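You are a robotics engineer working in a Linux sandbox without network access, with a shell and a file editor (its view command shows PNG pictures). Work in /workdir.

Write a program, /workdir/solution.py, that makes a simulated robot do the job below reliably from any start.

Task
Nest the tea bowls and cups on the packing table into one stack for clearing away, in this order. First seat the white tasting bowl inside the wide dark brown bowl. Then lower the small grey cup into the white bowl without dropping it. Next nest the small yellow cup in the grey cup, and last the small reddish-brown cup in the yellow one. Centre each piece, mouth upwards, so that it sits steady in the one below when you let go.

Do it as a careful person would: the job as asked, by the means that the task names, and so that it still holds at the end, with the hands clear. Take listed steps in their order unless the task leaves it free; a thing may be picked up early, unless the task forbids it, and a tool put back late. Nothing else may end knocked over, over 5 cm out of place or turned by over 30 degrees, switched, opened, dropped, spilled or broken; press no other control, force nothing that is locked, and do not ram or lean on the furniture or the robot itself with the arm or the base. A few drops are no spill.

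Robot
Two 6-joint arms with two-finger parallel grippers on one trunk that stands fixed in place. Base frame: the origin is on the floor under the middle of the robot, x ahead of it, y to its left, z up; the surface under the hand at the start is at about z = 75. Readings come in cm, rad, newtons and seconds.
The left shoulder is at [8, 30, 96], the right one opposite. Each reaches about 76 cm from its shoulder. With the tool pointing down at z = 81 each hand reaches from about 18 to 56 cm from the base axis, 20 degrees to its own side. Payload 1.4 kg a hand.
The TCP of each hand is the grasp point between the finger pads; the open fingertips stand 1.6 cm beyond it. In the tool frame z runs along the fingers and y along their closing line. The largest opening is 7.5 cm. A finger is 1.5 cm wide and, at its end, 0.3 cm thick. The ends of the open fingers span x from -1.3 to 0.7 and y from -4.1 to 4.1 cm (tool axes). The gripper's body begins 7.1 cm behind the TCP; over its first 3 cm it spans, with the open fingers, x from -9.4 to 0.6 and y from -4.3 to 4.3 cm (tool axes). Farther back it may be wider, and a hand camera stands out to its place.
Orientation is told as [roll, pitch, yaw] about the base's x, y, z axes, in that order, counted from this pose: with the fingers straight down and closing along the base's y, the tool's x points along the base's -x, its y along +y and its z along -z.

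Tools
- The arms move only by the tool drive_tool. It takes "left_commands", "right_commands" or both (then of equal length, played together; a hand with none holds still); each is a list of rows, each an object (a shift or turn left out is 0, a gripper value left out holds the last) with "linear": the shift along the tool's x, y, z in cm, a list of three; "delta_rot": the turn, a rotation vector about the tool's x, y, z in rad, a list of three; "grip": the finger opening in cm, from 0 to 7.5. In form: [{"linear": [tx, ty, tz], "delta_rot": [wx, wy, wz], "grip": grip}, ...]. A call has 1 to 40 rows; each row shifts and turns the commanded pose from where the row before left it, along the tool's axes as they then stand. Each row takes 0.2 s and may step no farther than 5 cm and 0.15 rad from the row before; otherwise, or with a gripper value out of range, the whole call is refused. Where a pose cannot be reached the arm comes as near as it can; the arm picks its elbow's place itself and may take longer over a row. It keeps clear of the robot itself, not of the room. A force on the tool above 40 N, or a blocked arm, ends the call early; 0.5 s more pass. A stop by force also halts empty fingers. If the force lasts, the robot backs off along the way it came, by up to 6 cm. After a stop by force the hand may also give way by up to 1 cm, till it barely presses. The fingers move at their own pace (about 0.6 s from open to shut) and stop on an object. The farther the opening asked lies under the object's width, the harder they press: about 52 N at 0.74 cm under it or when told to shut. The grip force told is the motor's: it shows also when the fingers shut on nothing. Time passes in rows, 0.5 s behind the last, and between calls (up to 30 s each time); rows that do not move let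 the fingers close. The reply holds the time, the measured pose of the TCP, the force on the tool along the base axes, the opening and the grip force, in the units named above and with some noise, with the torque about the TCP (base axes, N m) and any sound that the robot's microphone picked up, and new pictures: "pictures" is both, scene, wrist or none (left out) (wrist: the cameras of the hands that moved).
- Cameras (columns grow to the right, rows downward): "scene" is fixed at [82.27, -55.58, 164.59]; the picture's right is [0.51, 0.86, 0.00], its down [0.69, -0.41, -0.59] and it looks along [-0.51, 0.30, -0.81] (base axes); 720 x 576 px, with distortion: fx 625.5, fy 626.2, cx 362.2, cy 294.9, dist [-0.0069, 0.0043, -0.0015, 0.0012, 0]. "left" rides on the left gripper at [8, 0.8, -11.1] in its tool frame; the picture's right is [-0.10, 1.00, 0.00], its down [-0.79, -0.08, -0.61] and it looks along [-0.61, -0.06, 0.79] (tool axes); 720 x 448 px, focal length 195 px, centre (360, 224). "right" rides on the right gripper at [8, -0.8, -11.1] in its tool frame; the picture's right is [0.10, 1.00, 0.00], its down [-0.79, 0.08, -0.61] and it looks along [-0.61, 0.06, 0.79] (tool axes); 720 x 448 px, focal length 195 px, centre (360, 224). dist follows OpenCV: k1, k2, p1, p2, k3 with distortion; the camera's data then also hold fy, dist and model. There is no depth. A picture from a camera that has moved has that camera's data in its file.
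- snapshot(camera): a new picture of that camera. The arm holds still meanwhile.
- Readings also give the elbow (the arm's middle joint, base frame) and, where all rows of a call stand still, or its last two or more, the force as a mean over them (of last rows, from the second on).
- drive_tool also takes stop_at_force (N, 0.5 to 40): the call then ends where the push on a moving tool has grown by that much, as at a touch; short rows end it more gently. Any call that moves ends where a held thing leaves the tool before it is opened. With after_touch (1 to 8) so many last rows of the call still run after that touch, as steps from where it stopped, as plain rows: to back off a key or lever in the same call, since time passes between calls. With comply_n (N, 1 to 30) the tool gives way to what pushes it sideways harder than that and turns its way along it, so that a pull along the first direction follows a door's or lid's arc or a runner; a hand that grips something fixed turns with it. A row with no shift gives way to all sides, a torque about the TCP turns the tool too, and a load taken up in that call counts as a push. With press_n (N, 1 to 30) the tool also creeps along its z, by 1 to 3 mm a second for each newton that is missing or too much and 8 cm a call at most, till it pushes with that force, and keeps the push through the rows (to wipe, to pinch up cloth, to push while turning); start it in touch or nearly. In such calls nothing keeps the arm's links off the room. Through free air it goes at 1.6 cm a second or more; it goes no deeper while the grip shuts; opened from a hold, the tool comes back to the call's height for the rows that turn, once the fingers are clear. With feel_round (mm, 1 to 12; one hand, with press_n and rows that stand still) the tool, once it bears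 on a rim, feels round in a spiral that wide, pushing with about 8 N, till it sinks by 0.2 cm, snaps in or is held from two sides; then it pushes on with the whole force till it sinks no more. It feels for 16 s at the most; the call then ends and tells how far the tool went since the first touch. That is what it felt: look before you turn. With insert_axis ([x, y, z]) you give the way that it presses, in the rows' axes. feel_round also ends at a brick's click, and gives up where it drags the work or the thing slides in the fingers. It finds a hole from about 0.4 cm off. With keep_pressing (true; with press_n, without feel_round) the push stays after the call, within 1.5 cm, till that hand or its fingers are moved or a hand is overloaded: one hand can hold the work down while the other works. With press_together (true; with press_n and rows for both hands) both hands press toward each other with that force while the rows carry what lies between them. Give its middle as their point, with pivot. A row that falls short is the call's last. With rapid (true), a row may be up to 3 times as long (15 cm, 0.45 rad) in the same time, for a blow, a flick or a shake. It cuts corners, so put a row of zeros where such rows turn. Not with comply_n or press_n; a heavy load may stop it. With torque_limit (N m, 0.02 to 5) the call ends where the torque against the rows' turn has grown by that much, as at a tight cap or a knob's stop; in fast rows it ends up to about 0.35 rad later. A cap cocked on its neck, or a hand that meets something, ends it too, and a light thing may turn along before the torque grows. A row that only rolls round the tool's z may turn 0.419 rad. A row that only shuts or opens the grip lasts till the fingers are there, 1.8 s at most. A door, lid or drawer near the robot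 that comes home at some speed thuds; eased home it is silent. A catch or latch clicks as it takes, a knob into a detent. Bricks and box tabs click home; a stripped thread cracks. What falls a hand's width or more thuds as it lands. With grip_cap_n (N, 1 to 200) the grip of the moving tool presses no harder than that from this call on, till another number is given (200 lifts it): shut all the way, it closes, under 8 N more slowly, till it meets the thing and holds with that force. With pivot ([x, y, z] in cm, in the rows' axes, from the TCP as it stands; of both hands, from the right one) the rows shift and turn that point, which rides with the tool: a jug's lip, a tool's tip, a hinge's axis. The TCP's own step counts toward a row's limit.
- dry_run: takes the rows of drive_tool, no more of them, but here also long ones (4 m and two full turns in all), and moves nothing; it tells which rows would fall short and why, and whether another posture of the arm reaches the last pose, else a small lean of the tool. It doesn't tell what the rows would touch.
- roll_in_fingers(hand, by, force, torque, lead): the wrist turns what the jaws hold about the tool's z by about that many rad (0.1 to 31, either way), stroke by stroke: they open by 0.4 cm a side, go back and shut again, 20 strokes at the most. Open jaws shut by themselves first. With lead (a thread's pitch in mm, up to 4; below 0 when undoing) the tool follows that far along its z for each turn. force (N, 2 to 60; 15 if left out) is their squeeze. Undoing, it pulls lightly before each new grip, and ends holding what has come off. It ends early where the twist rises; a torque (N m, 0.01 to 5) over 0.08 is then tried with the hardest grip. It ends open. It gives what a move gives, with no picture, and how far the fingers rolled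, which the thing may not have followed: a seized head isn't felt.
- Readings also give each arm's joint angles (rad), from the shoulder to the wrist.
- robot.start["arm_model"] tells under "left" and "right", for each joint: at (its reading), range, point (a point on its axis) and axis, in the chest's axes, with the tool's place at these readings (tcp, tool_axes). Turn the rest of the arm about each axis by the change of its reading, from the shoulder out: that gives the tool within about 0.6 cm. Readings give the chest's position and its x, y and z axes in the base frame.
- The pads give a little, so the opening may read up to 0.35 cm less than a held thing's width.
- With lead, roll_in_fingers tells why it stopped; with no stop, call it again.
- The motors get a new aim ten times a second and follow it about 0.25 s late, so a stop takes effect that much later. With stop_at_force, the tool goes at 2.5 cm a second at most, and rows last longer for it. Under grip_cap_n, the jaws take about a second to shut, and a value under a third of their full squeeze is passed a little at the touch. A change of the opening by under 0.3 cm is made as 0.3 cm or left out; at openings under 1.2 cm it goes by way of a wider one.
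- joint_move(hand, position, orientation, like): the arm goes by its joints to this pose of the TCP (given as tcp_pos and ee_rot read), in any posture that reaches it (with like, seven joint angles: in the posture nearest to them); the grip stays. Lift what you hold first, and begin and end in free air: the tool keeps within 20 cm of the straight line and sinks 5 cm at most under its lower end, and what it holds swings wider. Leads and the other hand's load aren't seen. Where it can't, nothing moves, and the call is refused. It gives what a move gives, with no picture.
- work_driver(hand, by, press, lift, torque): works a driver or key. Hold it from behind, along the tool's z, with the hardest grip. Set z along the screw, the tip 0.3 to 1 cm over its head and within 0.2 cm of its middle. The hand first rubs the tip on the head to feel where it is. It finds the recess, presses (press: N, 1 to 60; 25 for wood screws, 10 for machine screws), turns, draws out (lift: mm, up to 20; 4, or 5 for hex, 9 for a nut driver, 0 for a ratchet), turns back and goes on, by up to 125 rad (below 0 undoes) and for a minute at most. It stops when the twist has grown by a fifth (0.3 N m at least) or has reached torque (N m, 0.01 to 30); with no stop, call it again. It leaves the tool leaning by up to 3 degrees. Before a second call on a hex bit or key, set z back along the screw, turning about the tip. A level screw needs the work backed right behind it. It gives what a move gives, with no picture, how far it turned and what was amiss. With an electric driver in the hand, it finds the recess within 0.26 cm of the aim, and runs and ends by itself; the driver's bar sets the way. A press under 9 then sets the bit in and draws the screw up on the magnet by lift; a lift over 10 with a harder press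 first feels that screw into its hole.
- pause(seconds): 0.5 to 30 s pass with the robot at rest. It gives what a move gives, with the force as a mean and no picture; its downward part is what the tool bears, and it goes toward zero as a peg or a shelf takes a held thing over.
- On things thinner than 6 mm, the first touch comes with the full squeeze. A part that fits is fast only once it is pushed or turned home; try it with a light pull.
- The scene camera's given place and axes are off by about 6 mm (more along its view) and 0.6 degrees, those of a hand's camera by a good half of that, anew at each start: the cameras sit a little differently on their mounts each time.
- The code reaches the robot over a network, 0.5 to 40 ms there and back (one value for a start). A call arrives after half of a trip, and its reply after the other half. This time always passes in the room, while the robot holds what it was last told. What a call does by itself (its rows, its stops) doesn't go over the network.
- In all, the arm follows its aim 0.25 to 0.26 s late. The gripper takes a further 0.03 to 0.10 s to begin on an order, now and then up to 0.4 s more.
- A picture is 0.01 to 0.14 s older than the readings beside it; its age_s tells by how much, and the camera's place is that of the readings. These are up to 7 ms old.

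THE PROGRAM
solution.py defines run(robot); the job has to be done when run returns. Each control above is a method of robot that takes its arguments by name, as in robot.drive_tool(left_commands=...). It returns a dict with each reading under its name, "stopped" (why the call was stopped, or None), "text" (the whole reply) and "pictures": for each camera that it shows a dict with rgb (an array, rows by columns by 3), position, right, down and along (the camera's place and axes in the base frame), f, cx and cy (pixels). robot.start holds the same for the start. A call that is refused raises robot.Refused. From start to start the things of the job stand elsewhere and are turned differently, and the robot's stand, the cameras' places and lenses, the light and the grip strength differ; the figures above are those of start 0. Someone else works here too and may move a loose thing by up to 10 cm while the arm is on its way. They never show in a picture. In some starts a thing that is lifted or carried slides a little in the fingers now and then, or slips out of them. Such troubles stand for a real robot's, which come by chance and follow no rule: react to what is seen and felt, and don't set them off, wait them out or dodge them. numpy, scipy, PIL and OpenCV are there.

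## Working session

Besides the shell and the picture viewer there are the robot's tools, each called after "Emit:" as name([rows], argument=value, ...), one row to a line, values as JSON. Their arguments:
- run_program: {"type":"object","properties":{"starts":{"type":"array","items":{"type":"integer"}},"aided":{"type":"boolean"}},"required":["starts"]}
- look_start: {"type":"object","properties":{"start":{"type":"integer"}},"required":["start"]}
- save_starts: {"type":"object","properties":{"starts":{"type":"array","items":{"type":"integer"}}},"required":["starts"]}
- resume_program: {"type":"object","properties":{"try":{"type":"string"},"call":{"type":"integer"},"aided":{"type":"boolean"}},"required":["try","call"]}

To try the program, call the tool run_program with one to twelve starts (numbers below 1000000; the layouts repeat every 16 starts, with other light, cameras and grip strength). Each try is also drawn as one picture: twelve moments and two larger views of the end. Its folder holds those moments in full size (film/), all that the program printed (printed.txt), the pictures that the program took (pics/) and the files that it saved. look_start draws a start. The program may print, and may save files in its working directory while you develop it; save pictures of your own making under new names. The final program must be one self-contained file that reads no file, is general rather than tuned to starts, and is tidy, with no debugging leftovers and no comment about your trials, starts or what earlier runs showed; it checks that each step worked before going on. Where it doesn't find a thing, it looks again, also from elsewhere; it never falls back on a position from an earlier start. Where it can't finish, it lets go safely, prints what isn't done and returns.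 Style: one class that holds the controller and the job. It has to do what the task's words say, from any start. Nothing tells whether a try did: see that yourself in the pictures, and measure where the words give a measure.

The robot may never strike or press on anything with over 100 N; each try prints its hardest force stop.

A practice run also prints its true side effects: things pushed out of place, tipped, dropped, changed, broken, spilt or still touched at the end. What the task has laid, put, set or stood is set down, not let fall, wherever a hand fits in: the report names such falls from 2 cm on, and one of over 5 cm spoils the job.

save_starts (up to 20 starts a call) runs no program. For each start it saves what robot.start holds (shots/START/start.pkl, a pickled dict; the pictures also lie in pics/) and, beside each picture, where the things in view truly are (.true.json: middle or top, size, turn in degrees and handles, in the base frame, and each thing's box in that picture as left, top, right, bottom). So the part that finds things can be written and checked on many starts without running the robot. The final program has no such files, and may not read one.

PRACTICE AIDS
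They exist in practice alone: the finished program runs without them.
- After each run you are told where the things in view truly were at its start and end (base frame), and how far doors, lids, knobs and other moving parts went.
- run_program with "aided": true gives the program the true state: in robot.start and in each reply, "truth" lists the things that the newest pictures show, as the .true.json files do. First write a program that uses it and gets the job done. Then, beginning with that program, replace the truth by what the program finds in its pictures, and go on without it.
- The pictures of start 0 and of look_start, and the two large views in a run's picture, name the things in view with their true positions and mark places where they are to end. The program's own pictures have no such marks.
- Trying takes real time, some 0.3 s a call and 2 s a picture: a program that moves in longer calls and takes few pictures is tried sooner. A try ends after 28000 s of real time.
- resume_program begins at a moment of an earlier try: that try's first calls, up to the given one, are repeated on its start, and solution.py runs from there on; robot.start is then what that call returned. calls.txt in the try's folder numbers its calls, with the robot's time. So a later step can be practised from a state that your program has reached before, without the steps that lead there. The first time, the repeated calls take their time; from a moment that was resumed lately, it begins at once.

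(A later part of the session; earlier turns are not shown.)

View /workdir/tmp/a.png

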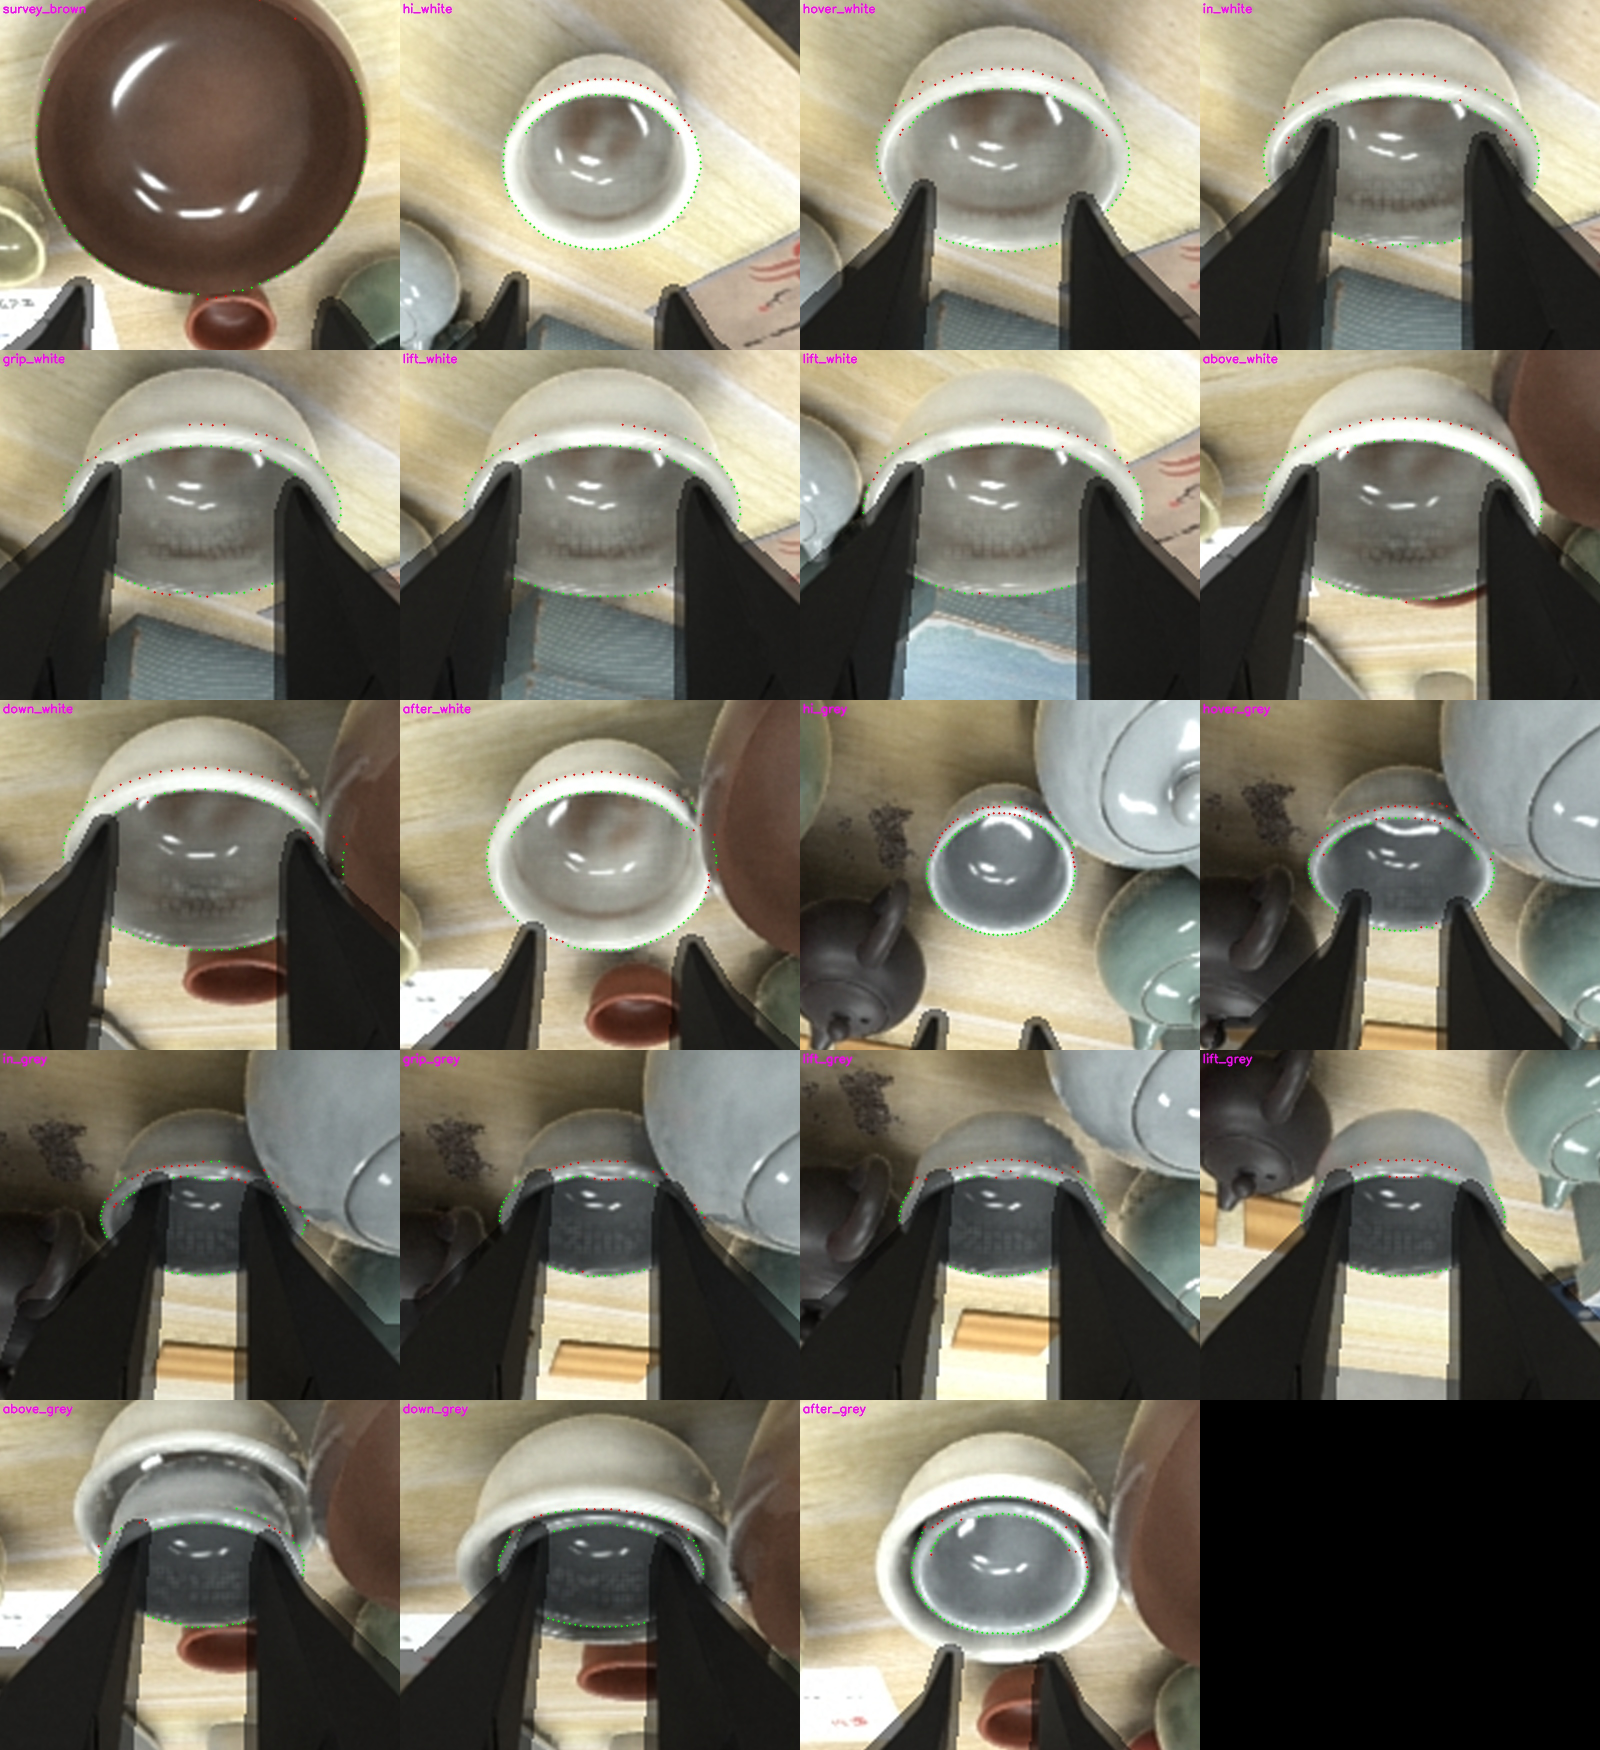

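```bash
cd /workdir; grep -E "err=" runs/006_start0/printed.txt | sed -e 's/t=[0-9.]* //' -e 's/F=.*//' -e 's/p=\[[^]]*\]//' | tr -s ' ' | head -90; sed -n '136,200p' runs/006_start0/printed.txt | grep -vE "err=" | sed -e "s/('tea c', /(/g" | cut -c1-190; ls -la --time-style=full-iso runs/006_start0/d*.jpg | awk '{print $7,$9}' | cut -c1-8,19- | tr '\n' ' '
```

```text
 0 err=[0.6 0.23 0.1 ] lag=[ -3.99 2.98 0. -21.39 15.91 -1.14 -6.2 ] 
 0 err=[-0.3 -0.06 -0.14] lag=[ 6.16 12.54 0. -3.87 5.8 7.2 7.96] 
up 0 err=[0. 0. 0.02] lag=[ 6.84 11.62 0. -4.02 6.37 6.99 8.53] 
over 0 err=[-0.46 -0.11 0.35] lag=[-1.62 -6.67 0. 2.35 8.17 -5.66 5.73] 
hover 0 err=[-0.24 -0.11 -0.39] lag=[ -4.92 -12.02 0. -3.96 -2.2 -5.55 -7.53] 
hover 1 err=[0.26 0.02 0.18] lag=[-7.84 16.58 0. -1.76 3. -7.11 -6.07] 
hover 2 err=[ 0.03 0.04 -0.03] lag=[-5.76 15.57 0. -8.16 0.6 -4.66 -2.6 ] 
in 0 err=[-0.38 -0.1 -0.41] lag=[ -2.57 -10.53 0. -4.28 2.63 3.17 3.58] 
in 1 err=[ 0.2 -0.05 0.22] lag=[ 0.15 11.07 0. 1.92 5.83 1.36 -5.22] 
in 2 err=[-0.08 0. -0.09] lag=[ -2.85 -12.13 0. -10.48 4.46 1.54 -5.63] 
lift 0 err=[0.04 0.07 0.05] lag=[-1.48 18.33 0. 9.93 -1.45 -3.35 -0.13] 
lift 0 err=[-0.01 -0.1 -0.13] lag=[-3.22 21.9 0. 10.52 -0.62 -4.02 5.82] 
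carry 0 err=[-0.11 0.1 -0.33] lag=[ 5.55 -3.31 0. 7.89 4.3 -2.82 -4.35] 
above 0 err=[-0.34 -0.45 -0.64] lag=[ -0.84 -6.54 0. 0.43 -14.02 13.18 -6.34] 
above 1 err=[-0.22 -0.22 -0.26] lag=[ -9.44 20.06 0. 10.63 -10.05 19.37 -6.69] 
above 2 err=[ 0.2 -0.05 0.07] lag=[-8.88 21.53 0. 6.06 3.78 18.55 -7.03] 
above 3 err=[ 0.16 -0.04 0.1 ] lag=[ -8.32 17.99 0. -10.77 -2.25 15.73 -7.38] 
near 0 err=[-0.06 -0.29 -0.38] lag=[-7.76 -9.31 0. -8.12 -9.71 13.18 -5.72] 
near 1 err=[ 0.02 -0.14 -0.29] lag=[ -7.2 24.29 0. 5.08 -10.42 19.37 -6.07] 
near 2 err=[-0.06 -0.08 -0.17] lag=[ -6.64 27.99 0. -10.32 -14.12 25.55 -6.41] 
near 3 err=[0.05 0.05 0.08] lag=[ -6.08 24.68 0. -9.45 -15.83 22.73 -4.76] 
off 0 err=[0.24 0.12 0.3 ] lag=[-3.97 9.88 0. 10. -6.03 -9.61 -2.46] 
up 0 err=[ 0.2 -0.01 0.32] lag=[-3.66 9.94 0. 11.07 -7.7 3.11 -1.5 ] 
over 0 err=[ 0.05 -0.18 -0.02] lag=[ -7.05 -22.26 0. 23.33 -16.34 2.21 4.04] 
hover 0 err=[-0.33 -0.19 -0.32] lag=[ -7.6 -21.27 0. 3.13 0.86 2.5 -9.01] 
hover 1 err=[-0.06 0.12 -0.38] lag=[-5.2 -8.53 0. 0.33 2.06 2.99 -6.01] 
hover 2 err=[-0.25 -0.19 -0.63] lag=[ 1.4 21.33 0. -1.07 -2.34 2.45 0.79] 
hover 3 err=[0.12 0.14 0.21] lag=[-1.6 20.07 0. 6.33 -4.94 2.95 -5.81] 
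in 0 err=[-0.25 -0.13 -0.34] lag=[ 3.48 -19. 0. 1.56 -3.82 -1.17 -3.8 ] 
in 1 err=[-0.03 -0.1 -0.27] lag=[ 1.97 -14.01 0. 9.76 -5.62 -2.51 6.81] 
in 2 err=[ 0.01 -0.09 -0.04] lag=[ 0.46 13.6 0. 12. -8.28 -2.58 4.83] 
lift 0 err=[0.16 0.01 0.22] lag=[-0.94 17.65 0. 3.9 1.18 -3.94 2.81] 
lift 0 err=[-0.14 -0.04 0.14] lag=[ 0.04 -0.46 0. 39.15 -19.96 -3.15 2.14] 
carry 0 err=[-0.24 -0.18 -0.18] lag=[ 2.16 16.41 0. -7.12 4.4 2.93 -1.59] 
above 0 err=[-0.53 0.23 -0.86] lag=[-2.84 -3.81 0. 2.84 -4.33 4.08 -5.73] 
above 1 err=[-0.1 -0.06 -0.27] lag=[-0.84 19.79 0. 11.04 -6.13 -1.86 -5.47] 
above 2 err=[ 0.15 -0.01 0.19] lag=[-2.84 15.98 0. 8.88 -5.46 -0.32 -2.2 ] 
above 3 err=[-0.45 0.22 -0.41] lag=[ -0.67 -10.41 0. 0.64 -4.79 1.48 3.07] 
near 0 err=[-0.37 -0.1 -0.47] lag=[-0.84 -9.32 0. -5.09 1.09 -1.42 -1.66] 
near 1 err=[ 0.11 -0.04 0.04] lag=[-4.84 18.28 0. 2.11 2.29 -5.32 -6.53] 
near 2 err=[-0.16 0.03 -0.09] lag=[-5.67 16.96 0. -7.29 4.89 -4.24 -8.26] 
near 3 err=[0.14 0.09 0.06] lag=[-3.47 14.74 0. 13.11 0.05 -3.04 -3. ] 
off 0 err=[0.17 0.01 0.38] lag=[ -2.25 4.63 0. 16.29 -10.23 -1.01 6.52] 
up 0 err=[ 0.25 -0.12 0.4 ] lag=[-3.33 11.85 0. 5.39 -4.88 -2.22 0.75] 
over 0 err=[ 0.08 -0.33 -0.04] lag=[ 0.1 -9.96 0. 5.23 -7.37 -2.09 -9.35] 
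hover 0 err=[-0.35 0.07 -0.5 ] lag=[ 1.99 -13.96 0. -0.08 -4.07 -3.48 -8.92] 
hover 1 err=[-0.11 0.18 -0.07] lag=[-2.01 14.64 0. 13.12 0.13 -3.96 -4.49] 
hover 2 err=[ 0.36 -0.18 0.26] lag=[-0.02 10.67 0. 12.03 -5.27 -3.44 3.23] 
hover 3 err=[ 0.04 -0.2 0.13] lag=[ -2.02 -14.56 0. 10.95 -7.34 -0.93 1.67] 
in 0 err=[-0.23 0.2 -0.41] lag=[ -1.06 -12.59 0. -3.41 -0.12 0.8 -1.96] 
in 1 err=[ 0.38 -0.14 0.38] lag=[-0.09 14.01 0. -8.21 6.08 -4.6 -5.44] 
in 2 err=[-0.06 0.08 -0.2 ] lag=[ 0.89 14.5 0. -2.61 -1.98 -1.75 -2.08] 
in 3 err=[ 0.31 -0.17 0.38] lag=[ 1.86 12.03 0. -1.21 -0.92 3.2 4.16] 
lift 0 err=[ 0.01 -0.04 -0.08] lag=[ 0.19 17.11 0. 15.03 -8.25 2.62 -5.24] 
lift 0 err=[ 0.09 0.13 -0.02] lag=[ 3.16 15.11 0. 17.3 -10.53 2.43 0.13] 
carry 0 err=[-0.08 0.22 -0.18] lag=[-0.73 17.41 0. -6.76 1.24 -3.55 -1.49] 
above 0 err=[-0.46 -0.01 -0.49] lag=[ 2.31 -11.97 0. -3.41 4.25 -4.07 -1.46] 
above 1 err=[ 0.11 0.07 -0.07] lag=[-1.69 16.63 0. 9.79 2.52 -2.61 -4.26] 
above 2 err=[ 0.27 -0.16 0.06] lag=[ 1.31 19.66 0. 1.38 0.77 -3.15 -4.72] 
above 3 err=[-0.1 0.09 0.01] lag=[-1.69 15.7 0. -4.61 -0.98 -1.7 -4.18] 
near 0 err=[-0.4 -0.04 -0.49] lag=[ 2.31 -15.16 0. 4.46 -8.44 -0.2 -3.63] 
near 1 err=[-0.27 0.16 -0.37] lag=[ -1.69 -11.14 0. 19.66 -12.88 1.24 -1.11] 
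near 2 err=[-0.07 -0.1 0.05] lag=[ 1.31 15.44 0. 9.97 0.79 -1.31 -0.66] 
near 3 err=[-0.14 0.09 -0.13] lag=[-1.69 15.29 0. -6.74 4.36 0.06 -5.26] 
off 0 err=[ 0.3 -0.2 0.22] lag=[-3.96 21.08 0. -1.41 0.2 0.03 -6.96] 
up 0 err=[ 0.38 -0.05 0.25] lag=[-2.54 17.75 0. 3.72 -8.06 1.08 -5.54] 
over 0 err=[0.33 0.05 0.05] lag=[-2.42 -8.37 0. -2.22 -2.57 3.06 3.07] 
hover 0 err=[-0.14 -0.01 -0.47] lag=[ 2.03 -7.92 0. -12.73 3.46 -0.04 -4.46] 
hover 1 err=[-0.1 0.08 -0.39] lag=[ -2.97 20.68 0. -11.46 -5.34 -4.52 -4.91] 
hover 2 err=[-0.15 0.05 -0.21] lag=[-1.95 20.77 0. -6.19 -5.88 -6.63 -5.37] 
hover 3 err=[ 0.31 -0.19 0.38] lag=[-2.92 20.85 0. -2.53 -1.42 -1.75 -2.83] 
in 0 err=[-0.46 0.08 -0.6 ] lag=[ -1.31 -17.83 0. 10.83 -8.18 6.72 0.98] 
in 1 err=[-0.23 0.07 -0.28] lag=[ -1.71 -16.65 0. 19.03 -10.36 5.45 -7.82] 
in 2 err=[ 0.01 0.12 -0.21] lag=[ -0.12 -14.34 0. 22.54 -15.37 4.13 -3.87] 
in 3 err=[0.15 0.04 0.13] lag=[ 1.48 14.77 0. 17.03 -13.34 1.84 -0.22] 
lift 0 err=[ 0.14 -0.03 -0.22] lag=[ 0.49 29.47 0. 0.19 -1.84 -4.47 -7.59] 
lift 0 err=[ 0.13 -0.1 0.18] lag=[ -0.57 15.58 0. 12.52 -10.28 -3.96 -6.23] 
carry 0 err=[-0.39 -0.1 -0.28] lag=[ 2.84 15.96 0. -0.14 2.96 2.57 -5.59] 
above 0 err=[-0.56 0.21 -1.03] lag=[-2.16 -2.85 0. 3.87 -4.24 5.53 -3.94] 
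above 1 err=[ 0.06 -0.12 -0.11] lag=[ 1.84 18.75 0. 7.07 -5.04 5.04 -2.31] 
above 2 err=[-0.27 0.14 -0.23] lag=[-4.16 16.89 0. -0.33 -8.27 1.57 -1.66] 
above 3 err=[ 0.01 -0.05 0.11] lag=[-6.32 15.04 0. 8.07 -2.51 -5.87 -1.02] 
near 0 err=[-0.45 0.16 -0.39] lag=[ -5.16 -18.66 0. 6.46 -4.02 -3.47 -2.37] 
near 1 err=[-0.11 0.04 -0.23] lag=[ -3.33 -17.16 0. 17.66 -11.82 -2.01 -3.7 ] 
near 2 err=[-0.04 0.05 -0.23] lag=[-1.52 -6.77 0. 11.93 -4.68 -2.52 -3.06] 
near 3 err=[-0.26 0.06 -0.33] lag=[-1.69 14.94 0. -0.74 -0.22 -1. -4.42] 
off 0 err=[ 0.13 -0.14 0.3 ] lag=[ 1.07 11.25 0. 11.23 -4.7 4.6 -2.56] 
down           t=139.1 p=[ 42.86 -41.27  81.76] lag=[-0.14 -0.03 -0.36] over=0.90 F=[ 1.04 -1.25 -0.44] op=4.0 gf=0.0
down           t=140.4 p=[ 42.91 -41.28  81.66] lag=[-0.09 -0.04 -0.21] over=0.80 F=[ 2.22 -1.09  0.  ] op=4.0 gf=0.0
down           t=141.8 p=[ 42.94 -41.28  81.64] lag=[-0.06 -0.04  0.02] over=0.78 F=[ 0.62 -0.5   1.14] op=4.0 gf=0.1
down           t=143.1 p=[ 43.04 -41.29  81.59] lag=[ 0.04 -0.05  0.22] over=0.73 F=[ 0.76 -0.54  1.47] op=4.0 gf=0.1
down           t=144.5 p=[ 43.12 -41.33  81.45] lag=[ 0.12 -0.09  0.33] over=0.59 F=[-0.16 -0.56  1.99] op=4.0 gf=0.1
down           t=145.8 p=[ 43.12 -41.32  81.43] lag=[ 0.12 -0.08  0.56] over=0.57 F=[-0.4  -0.73  3.37] op=4.03 gf=0.0
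down           t=147.2 p=[ 43.13 -41.34  81.4 ] lag=[ 0.13 -0.1   0.78] over=0.54 F=[ 1.24 -0.61  5.09] op=4.03 gf=0.1
down           t=148.5 p=[ 43.15 -41.35  81.39] lag=[ 0.15 -0.11  1.02] over=0.53 F=[-1.91  0.03  6.06] op=4.03 gf=0.0
   TRUE down [('tasti', [43.2, -41.4, 77.3], 0), ('slop ', [41.1, -30.7, 78.1], 0), ([43.2, -41.2, 77.3], 3), ([43.3, -41.3, 79.2], 2), ([55.1, -41.9, 76.7], 0)]
   see yellow c=[ 43.96 -41.49  80.27] n=[-1.06 -1.13] tool=[-0.47  0.11  1.26] q=0.87 seen=0.58 sd=[0.09 0.03 0.07 0.61 0.45]
grip 2.8       t=150.2 p=[ 43.22 -41.38  80.76]  F=[-0.4  -0.23  2.72] op=2.74 gf=0.0
   TRUE released [('tasti', [43.2, -41.4, 77.3], 0), ('slop ', [41.1, -30.7, 78.1], 0), ([43.2, -41.2, 77.2], 0), ([43.2, -41.2, 79.1], 1), ([55.1, -41.9, 76.7], 0)]
   see yellow c=[ 43.35 -41.58  80.68] n=[-1.42 -0.01] tool=[ 1.44 -0.04  4.03] q=0.87 seen=1.03 sd=[0.04 0.01 0.05 0.56 0.44]
   TRUE after [('tasti', [43.2, -41.4, 77.3], 0), ('slop ', [41.1, -30.7, 78.1], 0), ([43.2, -41.2, 77.2], 0), ([43.2, -41.2, 79.1], 1), ([55.1, -41.9, 76.7], 0)]
   see red c=[ 55.35 -41.93  78.25] n=[-0.76  0.32] tool=[ 2.78 -0.08  9.41] q=0.97 seen=1.07 sd=[0.05 0.01 0.07 0.58 0.54]
   see red c=[ 55.39 -42.07  78.33] n=[-0.47  0.57] tool=[ 0.85 -0.01  3.11] q=0.89 seen=0.91 sd=[0.04 0.01 0.04 0.43 0.4 ]
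   see red c=[ 55.37 -42.08  78.33] n=[-0.32  0.09] tool=[-0.21 -0.08  0.73] q=0.96 seen=0.73 sd=[0.04 0.01 0.03 0.42 0.3 ]
grip 4.5       t=169.0 p=[ 54.98 -41.94  79.03]  F=[ 0.38  0.08 -2.21] op=3.89 gf=0.1
   TRUE gripped [('tasti', [43.2, -41.4, 77.3], 0), ('slop ', [41.1, -30.7, 78.1], 0), ([43.2, -41.2, 77.2], 0), ([43.2, -41.2, 79.1], 1), ([55.1, -41.8, 76.8], 1)]
   see red c=[ 55.39 -42.03  78.38] n=[-0.45  1.07] tool=[-0.19  0.02  0.72] q=0.96 seen=0.56 sd=[0.06 0.01 0.04 0.55 0.33]
   TRUE lifted [('tasti', [43.2, -41.4, 77.3], 0), ('slop ', [41.1, -30.7, 78.1], 0), ([43.2, -41.2, 77.2], 0), ([43.2, -41.2, 79.1], 1), ([55.2, -41.9, 78.5], 1)]
   see red c=[ 55.54 -42.04  80.13] n=[-0.17  1.08] tool=[-0.2   0.02  0.75] q=0.96 seen=0.56 sd=[0.06 0.01 0.04 0.56 0.33]
   see red c=[ 55.7  -42.17  87.5 ] n=[-0.94  1.3 ] tool=[-0.21  0.02  0.76] q=0.95 seen=0.57 sd=[0.06 0.01 0.04 0.53 0.32]
   TRUE high [('tasti', [43.2, -41.4, 77.3], 0), ('slop ', [41.1, -30.7, 78.1], 0), ([43.2, -41.2, 77.2], 0), ([43.2, -41.2, 79.1], 1), ([55.4, -41.9, 85.9], 1)]
   TRUE above [('tasti', [43.2, -41.4, 77.3], 0), ('slop ', [41.1, -30.7, 78.1], 0), ([43.2, -41.2, 77.2], 0), ([43.2, -41.2, 79.1], 1), ([43.1, -41.3, 83.5], 0)]
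   see red c=[ 43.34 -41.62  84.98] n=[-0.35  1.09] tool=[-0.19  0.02  0.75] q=0.95 seen=0.57 sd=[0.05 0.02 0.04 0.54 0.32]
down           t=184.2 p=[ 42.77 -41.43  83.39] lag=[-0.04 -0.03 -0.32] over=0.86 F=[ 3.72 -1.14 -0.62] op=3.89 gf=0.1
down           t=185.5 p=[ 42.86 -41.5   83.32] lag=[ 0.05 -0.1  -0.14] over=0.79 F=[ 3.4  -0.75  0.24] op=3.89 gf=0.0
down           t=186.9 p=[ 42.9  -41.52  83.29] lag=[ 0.09 -0.12  0.08] over=0.76 F=[ 3.28 -0.88  2.04] op=3.89 gf=0.1
down           t=188.2 p=[ 42.92 -41.47  83.28] lag=[ 0.11 -0.07  0.32] over=0.75 F=[ 2.16 -0.54  2.94] op=3.89 gf=0.1
down           t=189.6 p=[ 42.94 -41.49  83.26] lag=[ 0.13 -0.09  0.55] over=0.73 F=[ 1.79 -0.37  5.18] op=3.89 gf=0.0
down           t=190.9 p=[ 42.97 -41.52  83.24] lag=[ 0.16 -0.12  0.78] over=0.71 F=[ 1.45 -0.26  6.16] op=3.89 gf=0.0
down           t=192.3 p=[ 43.03 -41.53  83.2 ] lag=[ 0.22 -0.13  0.99] over=0.67 F=[ 1.97 -0.28  7.02] op=3.89 gf=0.0
   TRUE down [('tasti', [43.2, -41.4, 77.3], 0), ('slop ', [41.1, -30.7, 78.1], 0), ([43.2, -41.3, 77.2], 0), ([43.2, -41.3, 79.1], 1), ([43.3, -41.3, 81.1], 1)]
   see red c=[ 43.46 -41.65  82.5 ] n=[-1.05  1.34] tool=[-0.2   0.02  0.79] q=0.96 seen=0.58 sd=[0.05 0.02 0.04 0.54 0.32]
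grip 2.8       t=194.0 p=[ 42.76 -41.42  82.42]  F=[-0.85  0.13  2.12] op=2.89 gf=0.0
   TRUE released [('tasti', [43.2, -41.4, 77.3], 0), ('slop ', [41.1, -30.7, 78.1], 0), ([43.2, -41.3, 77.2], 0), ([43.2, -41.3, 79.1], 1), ([43.2, -41.3, 81.1], 2)]
   see red c=[ 43.43 -41.66  82.65] n=[-1.61  1.73] tool=[0.82 0.08 4.01] q=0.94 seen=0.94 sd=[0.04 0.01 0.04 0.47 0.44]
   TRUE after [('tasti', [43.2, -41.4, 77.3], 0), ('slop ', [41.1, -30.7, 78.1], 0), ([43.2, -41.3, 77.2], 0), ([43.2, -41.3, 79.1], 1), ([43.2, -41.3, 81.1], 2)]
08:14:06 runs/006_start0/d01_survey_brown.jpg 08:14:07 runs/006_start0/d02_survey_brown.jpg 08:14:09 runs/006_start0/d03_survey_brown.jpg 08:14:15 runs/006_start0/d04_hi_white.jpg 08:14:21 runs/006_start0/d05_hover_white.jpg 08:14:29 runs/006_start0/d06_in_white.jpg 08:14:41 runs/006_start0/d07_grip_white.jpg 08:14:48 runs/006_start0/d08_lift_white.jpg 08:14:53 runs/006_start0/d09_lift_white.jpg 08:15:17 runs/006_start0/d10_above_white.jpg 08:16:06 runs/006_start0/d11_down_white.jpg 08:16:18 runs/006_start0/d12_after_white.jpg 08:16:30 runs/006_start0/d13_hi_grey.jpg 08:16:42 runs/006_start0/d14_hover_grey.jpg 08:16:53 runs/006_start0/d15_in_grey.jpg 08:17:12 runs/006_start0/d16_grip_grey.jpg 08:17:20 runs/006_start0/d17_lift_grey.jpg 08:17:27 runs/006_start0/d18_lift_grey.jpg 08:17:52 runs/006_start0/d19_above_grey.jpg 08:18:45 runs/006_start0/d20_down_grey.jpg 08:18:56 runs/006_start0/d21_after_grey.jpg 08:19:05 runs/006_start0/d22_hi_yellow.jpg 08:19:15 runs/006_start0/d23_hover_yellow.jpg 08:19:25 runs/006_start0/d24_in_yellow.jpg 08:19:44 runs/006_start0/d25_grip_yellow.jpg 08:19:52 runs/006_start0/d26_lift_yellow.jpg 08:19:59 runs/006_start0/d27_lift_yellow.jpg 08:20:20 runs/006_start0/d28_above_yellow.jpg 08:21:09 runs/006_start0/d29_down_yellow.jpg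 08:21:21 runs/006_start0/d30_after_yellow.jpg 08:21:30 runs/006_start0/d31_hi_red.jpg 08:21:38 runs/006_start0/d32_hover_red.jpg 08:21:50 runs/006_start0/d33_in_red.jpg 08:22:09 runs/006_start0/d34_grip_red.jpg 08:22:15 runs/006_start0/d35_lift_red.jpg 08:22:21 runs/006_start0/d36_lift_red.jpg 08:22:41 runs/006_start0/d37_above_red.jpg 08:23:23 runs/006_start0/d38_down_red.jpg 08:23:35 runs/006_start0/d39_after_red.jpg 
```

```bash
cd /workdir; ls; ls dev runs; cat dev/core.py
```

```text
dev
pics
runs
shots
solution.py
start0
tmp
dev:
base.py
core.py
e1.py
e2.py
e3.py
fing.py
kin.py
lag.py
v0.py
v1.py
v2.py

runs:
002_start0
003_start16
006_start0
import pickle
from collections import namedtuple
import cv2
import numpy as np
from scipy.optimize import minimize
from scipy.spatial.transform import Rotation
np.set_printoptions(precision=2,suppress=True,linewidth=200)
UP = np.array([0.0, 0.0, 1.0])
TOOL_DOWN = np.diag([-1.0, 1.0, -1.0])
TABLE_Z = 75.0
Shape = namedtuple("Shape", "radius lip height")
SHAPES = {"brown": Shape(6.6, 0.2, 6.2), "white": Shape(3.75, 0.3, 4.7),
          "grey": Shape(2.78, 0.22, 3.4), "yellow": Shape(2.78, 0.22, 3.4), "red": Shape(2.78, 0.22, 3.4)}
LAG = np.array([5, 17, 0, 14, 6, 3, 6]) * 1e-3
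def turn(v): return cv2.Rodrigues(np.asarray(v, float))[0]
def turn_of(m): return Rotation.from_matrix(m).as_rotvec()
def unit(v): return v / np.linalg.norm(v, axis=-1, keepdims=True)
def ori(az, pitch, roll=0): return turn([0,0,az]) @ turn([0,-pitch,0]) @ turn([0,0,roll]) @ TOOL_DOWN
def project(view, points):
    p = (points - view["place"]) @ view["axes"]
    z = np.maximum(p[..., 2], 0.5)
    x, y = p[..., 0] / z, p[..., 1] / z
    if view.get("dist") is not None:
        k1, k2, p1, p2, k3 = view["dist"]; r2 = x*x+y*y
        g = 1 + r2*(k1+r2*(k2+r2*k3))
        x, y = x*g+2*p1*x*y+p2*(r2+2*x*x), y*g+p1*(r2+2*y*y)+2*p2*x*y
    return np.stack([view["f"]*x+view["cx"], view.get("fy", view["f"])*y+view["cy"]], -1)
def sample(image, uv, how=cv2.INTER_LINEAR):
    uv = uv.astype(np.float32)
    return cv2.remap(image, uv[..., 0], uv[..., 1], how)
def lip_points(view, shape, centre, normal, n=90):
    a = unit(np.cross([0, 1.0, 0], normal)); b = np.cross(normal, a)
    th = np.arange(n) * 2*np.pi/n
    out = np.outer(np.cos(th), a) + np.outer(np.sin(th), b)
    mid = centre + shape.radius*out
    ray = unit(mid - view["place"])
    across = unit(np.cross(np.cross(normal, out), ray))
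    across *= np.sign((across*out).sum(1))[:, None]
    facing = np.arctan2((ray*out).sum(1), -ray@normal)
    return project(view, mid+shape.lip*across), project(view, mid-shape.lip*across), facing
def fit_rim(view, name, centre, normal=UP, s_z=0.5, s_n=0.05, mask=None, reach=(5,4,3,2.5,2,2), shape=None):
    shape = shape or SHAPES[name]; mask = view["mask"] if mask is None else mask
    c0 = np.array(centre, float); x = np.zeros(5)
    def model(x):
        o, i, f = lip_points(view, shape, c0+x[:3], turn([x[3], x[4], 0])@normal)
        return np.vstack([o, i]), f
    prior = np.diag(1/np.array([2, 2, s_z, s_n, s_n])**2)
    for w in reach:
        uv, facing = model(x); n = len(facing)
        t = np.roll(uv.reshape(2,n,2), -1, 1) - np.roll(uv.reshape(2,n,2), 1, 1)
        t = unit(t.reshape(-1,2)); nu = np.c_[t[:,1], -t[:,0]]
        nu *= np.sign(((uv-uv.mean(0))*nu).sum(1))[:,None]
        s = np.arange(-w-1, w+1.01, 0.25)
        pts = uv[:,None,None] + s[None,None,:,None]*nu[:,None,None] + np.array([-1.2,0,1.2])[None,:,None,None]*t[:,None,None]
        v = sample(view["lab"], pts.reshape(2*n,-1,2), cv2.INTER_CUBIC).reshape(2*n,3,len(s),3).mean(1)
        d = (v[:,4:]-v[:,:-4]); s = s[2:-2]
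        g = np.linalg.norm(d, axis=2)
        if name != "brown": g[n:] = np.maximum(d[n:,:,0], 0)
        peak = (g[:,1:-1]>=g[:,:-2])&(g[:,1:-1]>g[:,2:])
        k = np.argmax(np.sqrt(g[:,1:-1])*peak*np.exp(-.5*(s[1:-1]/w*1.2)**2), 1)+1
        j = np.arange(2*n); a,b,c = g[j,k-1],g[j,k],g[j,k+1]
        off = s[k] + 0.125*np.clip((c-a)/np.maximum(2*b-a-c,1e-6),-1,1)
        use = np.r_[np.where(facing>-0.2,1,0.15), np.where(facing<-0.15,1,0.0)]
        if name == "brown": use = np.r_[np.where(facing>0.0,1,0.0), np.where(facing<-0.15,0.5,0.0)]
        use = use*(sample(mask, uv[:,None])[:,0]>250)
        wt = use*peak[j,k-1]*np.tanh(b/4)**2
        e = uv+off[:,None]*nu
        J = np.array([((model(x+1e-3*d)[0]-uv)*nu).sum(1)/1e-3 for d in np.eye(5)]).T
        dx = np.zeros(5)
        for sc in (w/2, w/3, w/5, w/5):
            r = off-J@dx; ww = wt/(1+(r/sc)**2)**2/0.6**2
            H = J.T@(J*ww[:,None])+prior
            dx = np.linalg.solve(H, J.T@(ww*off)-prior@x)
        x += dx
    r = off-J@dx; good = wt*(abs(r)<0.7)
    return dict(centre=c0+x[:3], normal=turn([x[3],x[4],0])@normal, q=good.sum()/max(use.sum(),1), seen=use.sum()/n, cov=np.linalg.inv(H), e=e, r=r, wt=wt, facing=facing)
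def find_rim(view, name, centre, normal=UP, span=1.5, **kw):
    shape=SHAPES[name]; o,i,f = lip_points(view, shape, np.array(centre,float), normal, 48)
    px = np.linalg.norm(o-o.mean(0),axis=1).max()/shape.radius
    best=[]; mask=kw.get('mask',view['mask'])
    for dz in (-.6,0,.6):
        gs=np.arange(-span,span+.01,.12); G=np.stack(np.meshgrid(gs,gs),-1).reshape(-1,2)
        a=unit(np.cross([0,1.,0],normal));b=np.cross(normal,a);th=np.arange(40)*np.pi/20
        out=np.outer(np.cos(th),a)+np.outer(np.sin(th),b)
        C=centre+np.c_[G,np.full(len(G),dz)]
        V=[]
        for rr in (shape.radius-shape.lip-.25,shape.radius,shape.radius+shape.lip+.2):
            uv=project(view,C[:,None]+rr*out);V.append(sample(view['lab'],uv))
            if rr==shape.radius: ok=sample(mask,uv)>250
        sc=np.tanh(np.linalg.norm(V[2]-V[1],axis=2)/20)
        if name=='brown': sc=np.tanh(np.maximum(V[2][...,0]-V[1][...,0],0)/20)-np.tanh(abs(V[1][...,0]-V[0][...,0])/20)
        else: sc=sc+np.tanh((V[1][...,0]-V[0][...,0])/12)
        sc=(sc*ok).sum(1);k=sc.argmax();best.append(fit_rim(view,name,C[k],normal,**kw))
    return max(best,key=lambda f:f['q']*f['seen']**.5)

class Core:
    def __init__(self, robot):
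        self.robot = robot; st = robot.start; self.log=[]
        m = st["arm_model"]["right"]; chest = np.array(st["chest position"])
        self.q0 = np.array(m["at"]); self.limits = np.array(m["range"])
        self.points = np.array(m["point"])+chest; self.axes = np.array(m["axis"])
        self.home = (np.array(m["tcp"])+chest, Rotation.from_matrix(np.array(m["tool_axes"]).T).as_matrix())
        self.read(st); self.aim = (self.p.copy(), self.R.copy())
        pic = st["pictures"]["right"]
        self.mount_axes = self.R.T@np.array([pic["right"],pic["down"],pic["along"]]).T
        self.mount_told = self.R.T@(pic["position"]-self.p); self.mount = self.mount_told.copy()
        self.sag = np.array([0,0.035,0]); self.grip=7.5
    def read(self, r):
        self.rep=r; self.p = np.array(r["right_tcp_pos"]); self.q = np.array(r["right_joint angles"])
        self.R = Rotation.from_euler("xyz", r["right_ee_rot"]).as_matrix()@TOOL_DOWN
        self.opening = r["right_opening"]; self.squeeze = r["right_finger_force"]
        if r.get('truth'): self.truth=r['truth']
    def fk(self, q):
        R, t, cols = np.eye(3), np.zeros(3), []
        for a, o, d in zip(self.axes, self.points, q-self.q0):
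            cols.append((R@a, R@o+t)); step = turn(a*d)
            t, R = t+R@(o-step@o), R@step
        p = R@self.home[0]+t
        a, o = np.array(cols).transpose(1,0,2)
        return p, R@self.home[1], np.vstack([np.cross(a,p-o).T, 20*a.T])
    def ik(self, p, R, q=None):
        q = (self.q if q is None else q).copy()
        lo, hi = self.limits[:,0]+0.03, self.limits[:,1]-0.03; lo[3] = 0.42; lo[2]=hi[2]=0
        for _ in range(40):
            pp, RR, J = self.fk(q); e = np.r_[p-pp, 20*turn_of(R@RR.T)]
            if np.linalg.norm(e) < 0.005: return q
            d = np.linalg.solve(J.T@J+0.2*np.eye(7), J.T@e)
            q = np.clip(q+d*min(1, 0.4/max(abs(d).max(),1e-9)), lo, hi)
    def az(self, p): return np.arctan2(p[1]-self.points[0][1], p[0]-self.points[0][0])
    def droop(self, p): return turn(turn([0,0,self.az(p)])@self.sag)
    def true_R(self): return self.droop(self.p)@self.R
    def drive(self, poses, step=2.5, grip=None, hold=0, **kw):
        rows=[]; p,R = self.aim
        for p1,R1 in poses:
            w = turn_of(R.T@R1); n = int(max(1,np.ceil(np.linalg.norm(p1-p)/step),np.ceil(np.linalg.norm(w)/0.1)))
            for k in range(n):
                rows.append({"linear": ((R@turn(w*k/n)).T@(p1-p)/n).tolist(), "delta_rot": (w/n).tolist()})
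            p,R = p1,R1
        rows += [{"linear":[0,0,0]} for _ in range(hold)]
        if grip is not None: rows[0]["grip"]=float(grip); self.grip=grip
        for k in range(0,len(rows),40):
            r = self.robot.drive_tool(right_commands=rows[k:k+40], **kw); self.read(r)
            if r["stopped"] or any("out of reach" in key for key in r):
                print('STOP',r['stopped'],[(k,v) for k,v in r.items() if 'reach' in k]); self.aim=(self.p.copy(),self.R.copy()); return False
        self.aim=(p,R); return True
    def move(self, p, R, step=2.5, tol=None, tag='', **kw):
        p=np.array(p,float); Rr = self.droop(p).T@R; q = self.ik(p,Rr)
        if q is None: raise RuntimeError(f'unreachable {p}')
        for k in range(1 if tol is None else 4):
            qa = self.ik(*self.aim)
            if qa is None: qa=self.q
            d = q-self.q; lead = qa-self.q
            big=abs(d)>0.002
            new = np.where(big, np.sign(d)*LAG*(1 if k==0 else .8), lead)
            if k: new=np.where(big&(np.sign(d)==np.sign(lead))&(abs(lead)>abs(new)),lead,new)
            pa,Ra,_ = self.fk(q+new)
            ok=self.drive([(pa,Ra)], step, **kw); kw.pop('grip',None)
            e=self.p-p; self.show(tag+f' {k}', f'err={e} lag={1000*(self.q-q-new)}')
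            if not ok or tol is None or (np.linalg.norm(e[:2])<tol and abs(e[2])<2*tol): break
        return ok
    def show(self,tag,s=''):
        r=self.rep;print(f"{tag:14s} t={r['clock']:.1f} p={self.p} {s} F={np.array(r.get('right_mean force',r['right_contact_force']))} op={self.opening} gf={self.squeeze}")
    def set_grip(self, g, **kw):
        self.drive([], grip=g, hold=4, **kw); self.show(f'grip {g}')
    def finger_hulls(self, opening):
        out=[]
        for sg in (-1,1):
            h=opening/2
            for a,b in (((0,.53,-.62,.27),(2.5,.73,-2.6,.55)),((2.5,.73,-2.6,.55),(6.5,1.0,-5.8,2.2)),((6,1.0,-9.5,2.4),(9,1.0,-9.5,2.4))):
                out.append(np.array([[x,sg*(h+y),1.6-u] for u,xf,xb,t in (a,b) for x in (xf,xb) for y in (0,t)]))
        out.append(np.array([[x,y,z] for x in (0.7,-9.5) for y in (-5.5,5.5) for z in (-6.8,-14)]))
        return out
    def make_view(self, pic):
        axes=np.array([pic["right"],pic["down"],pic["along"]]).T
        lab=cv2.cvtColor(pic["rgb"].astype(np.float32)/255,cv2.COLOR_RGB2Lab);lab[...,1:]*=1.5
        v=dict(pic,axes=axes,place=np.array(pic["position"]),lab=cv2.GaussianBlur(lab,(0,0),0.6))
        v["mask"]=np.full(lab.shape[:2],255,np.uint8); v["mask"][:3]=v["mask"][-3:]=0; v["mask"][:,:3]=v["mask"][:,-3:]=0
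        return v
    def look(self, tag=''):
        r=self.robot.snapshot(camera="right"); pic=r["pictures"]["right"]; v=self.make_view(pic)
        if r.get('truth'): self.truth=r['truth']
        R=Rotation.from_matrix(v["axes"]@self.mount_axes.T).as_matrix(); p=v["place"]-R@self.mount_told
        R=self.droop(p)@R
        v.update(place=p+R@self.mount, axes=R@self.mount_axes, tcp=p, tool=R)
        for h in self.finger_hulls(self.opening):
            hull=cv2.convexHull(np.clip(project(v,p+h@R.T),-3000,3000).round().astype(np.int32))
            cv2.fillConvexPoly(v["mask"],hull,0); cv2.polylines(v["mask"],[hull],True,0,5)
        self.log.append((tag,{k:x for k,x in v.items() if k!='lab'},r.get('truth'),self.rep['right_joint angles'],self.opening))
        return v
    def calibrate(self, pics):
        grey=cv2.GaussianBlur(np.max([p["rgb"].max(2) for p in pics],0).astype(np.float32),(0,0),0.6)
        u=np.linspace(.4,2.4,12); h=self.opening/2; lines=[]
        for sg in (-1,1):
            lines+=[np.c_[.53+.08*u,sg*(h+.27+.11*u),1.6-u],np.c_[-.62-.78*u,u*0+sg*h,1.6-u],np.c_[[.53]*4,sg*(h+np.linspace(.08,.19,4)),[1.6]*4]]
        cam=dict(pics[0],axes=self.mount_axes,place=self.mount_told); nrm=[]
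        for l in lines:
            uv=project(cam,l);t=unit(uv[-1]-uv[0]);n=np.array([t[1],-t[0]])
            mid=project(cam,np.array([0,np.sign(l[0,1])*(h+.1),.2]));nrm+=[n*np.sign(n@(uv.mean(0)-mid))]*len(l)
        P=np.vstack(lines);nrm=np.array(nrm)
        def cost(d,w):
            uv=project(cam,P-self.mount_axes@d);v=sample(grey,np.stack([uv+w*nrm,uv-w*nrm],1),cv2.INTER_CUBIC)
            return -np.mean((v[:,0]-v[:,1])/150)
        g=np.arange(-1,1.01,.1)
        d=min((np.array([a,b,c]) for a in g for b in g for c in (-1,-.5,0,.5,1)),key=lambda d:cost(d,2))
        for w in (1.5,.7): 
            r=minimize(cost,d,args=(w,),method='Nelder-Mead',options=dict(initial_simplex=d+np.vstack([np.zeros(3),np.diag([.05,.05,.2])]),xatol=.003,fatol=1e-4));d=r.x
        self.mount=self.mount_told+self.mount_axes@d; print('mount',self.mount_axes@d,r.fun)
    def level(self, v, f, gain=1):
        w=np.cross(f['normal'],UP); print('   level',np.degrees(w),np.degrees(np.sqrt(np.diag(f['cov'])[3:])))
        self.sag=self.sag+gain*turn([0,0,-self.az(v['tcp'])])@w; print('   sag',np.degrees(self.sag))
    def draw(self,v,fits,name):
        im=v['rgb'][...,::-1].copy();im[v['mask']==0]//=2
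        c=project(v,fits[0]['centre']);k=5;x0,y0=int(c[0])-80,int(c[1])-70
        big=cv2.warpAffine(im,np.array([[1/k,0,x0],[0,1/k,y0]]),(160*k,140*k),flags=cv2.INTER_CUBIC|cv2.WARP_INVERSE_MAP)
        for f in fits:
            for e,r,w in zip(f['e'],f['r'],f['wt']):
                if w>.05: cv2.circle(big,(int((e[0]-x0)*k),int((e[1]-y0)*k)),2,(0,255,0) if abs(r)<.7 else (0,0,255),-1)
        cv2.putText(big,name,(5,25),0,.8,(255,0,255),2)
        self.nd=getattr(self,'nd',0)+1;cv2.imwrite(f'd{self.nd:02d}_{name}.jpg',big)
    def save(self): pickle.dump(self.log,open('log.pkl','wb'))
```

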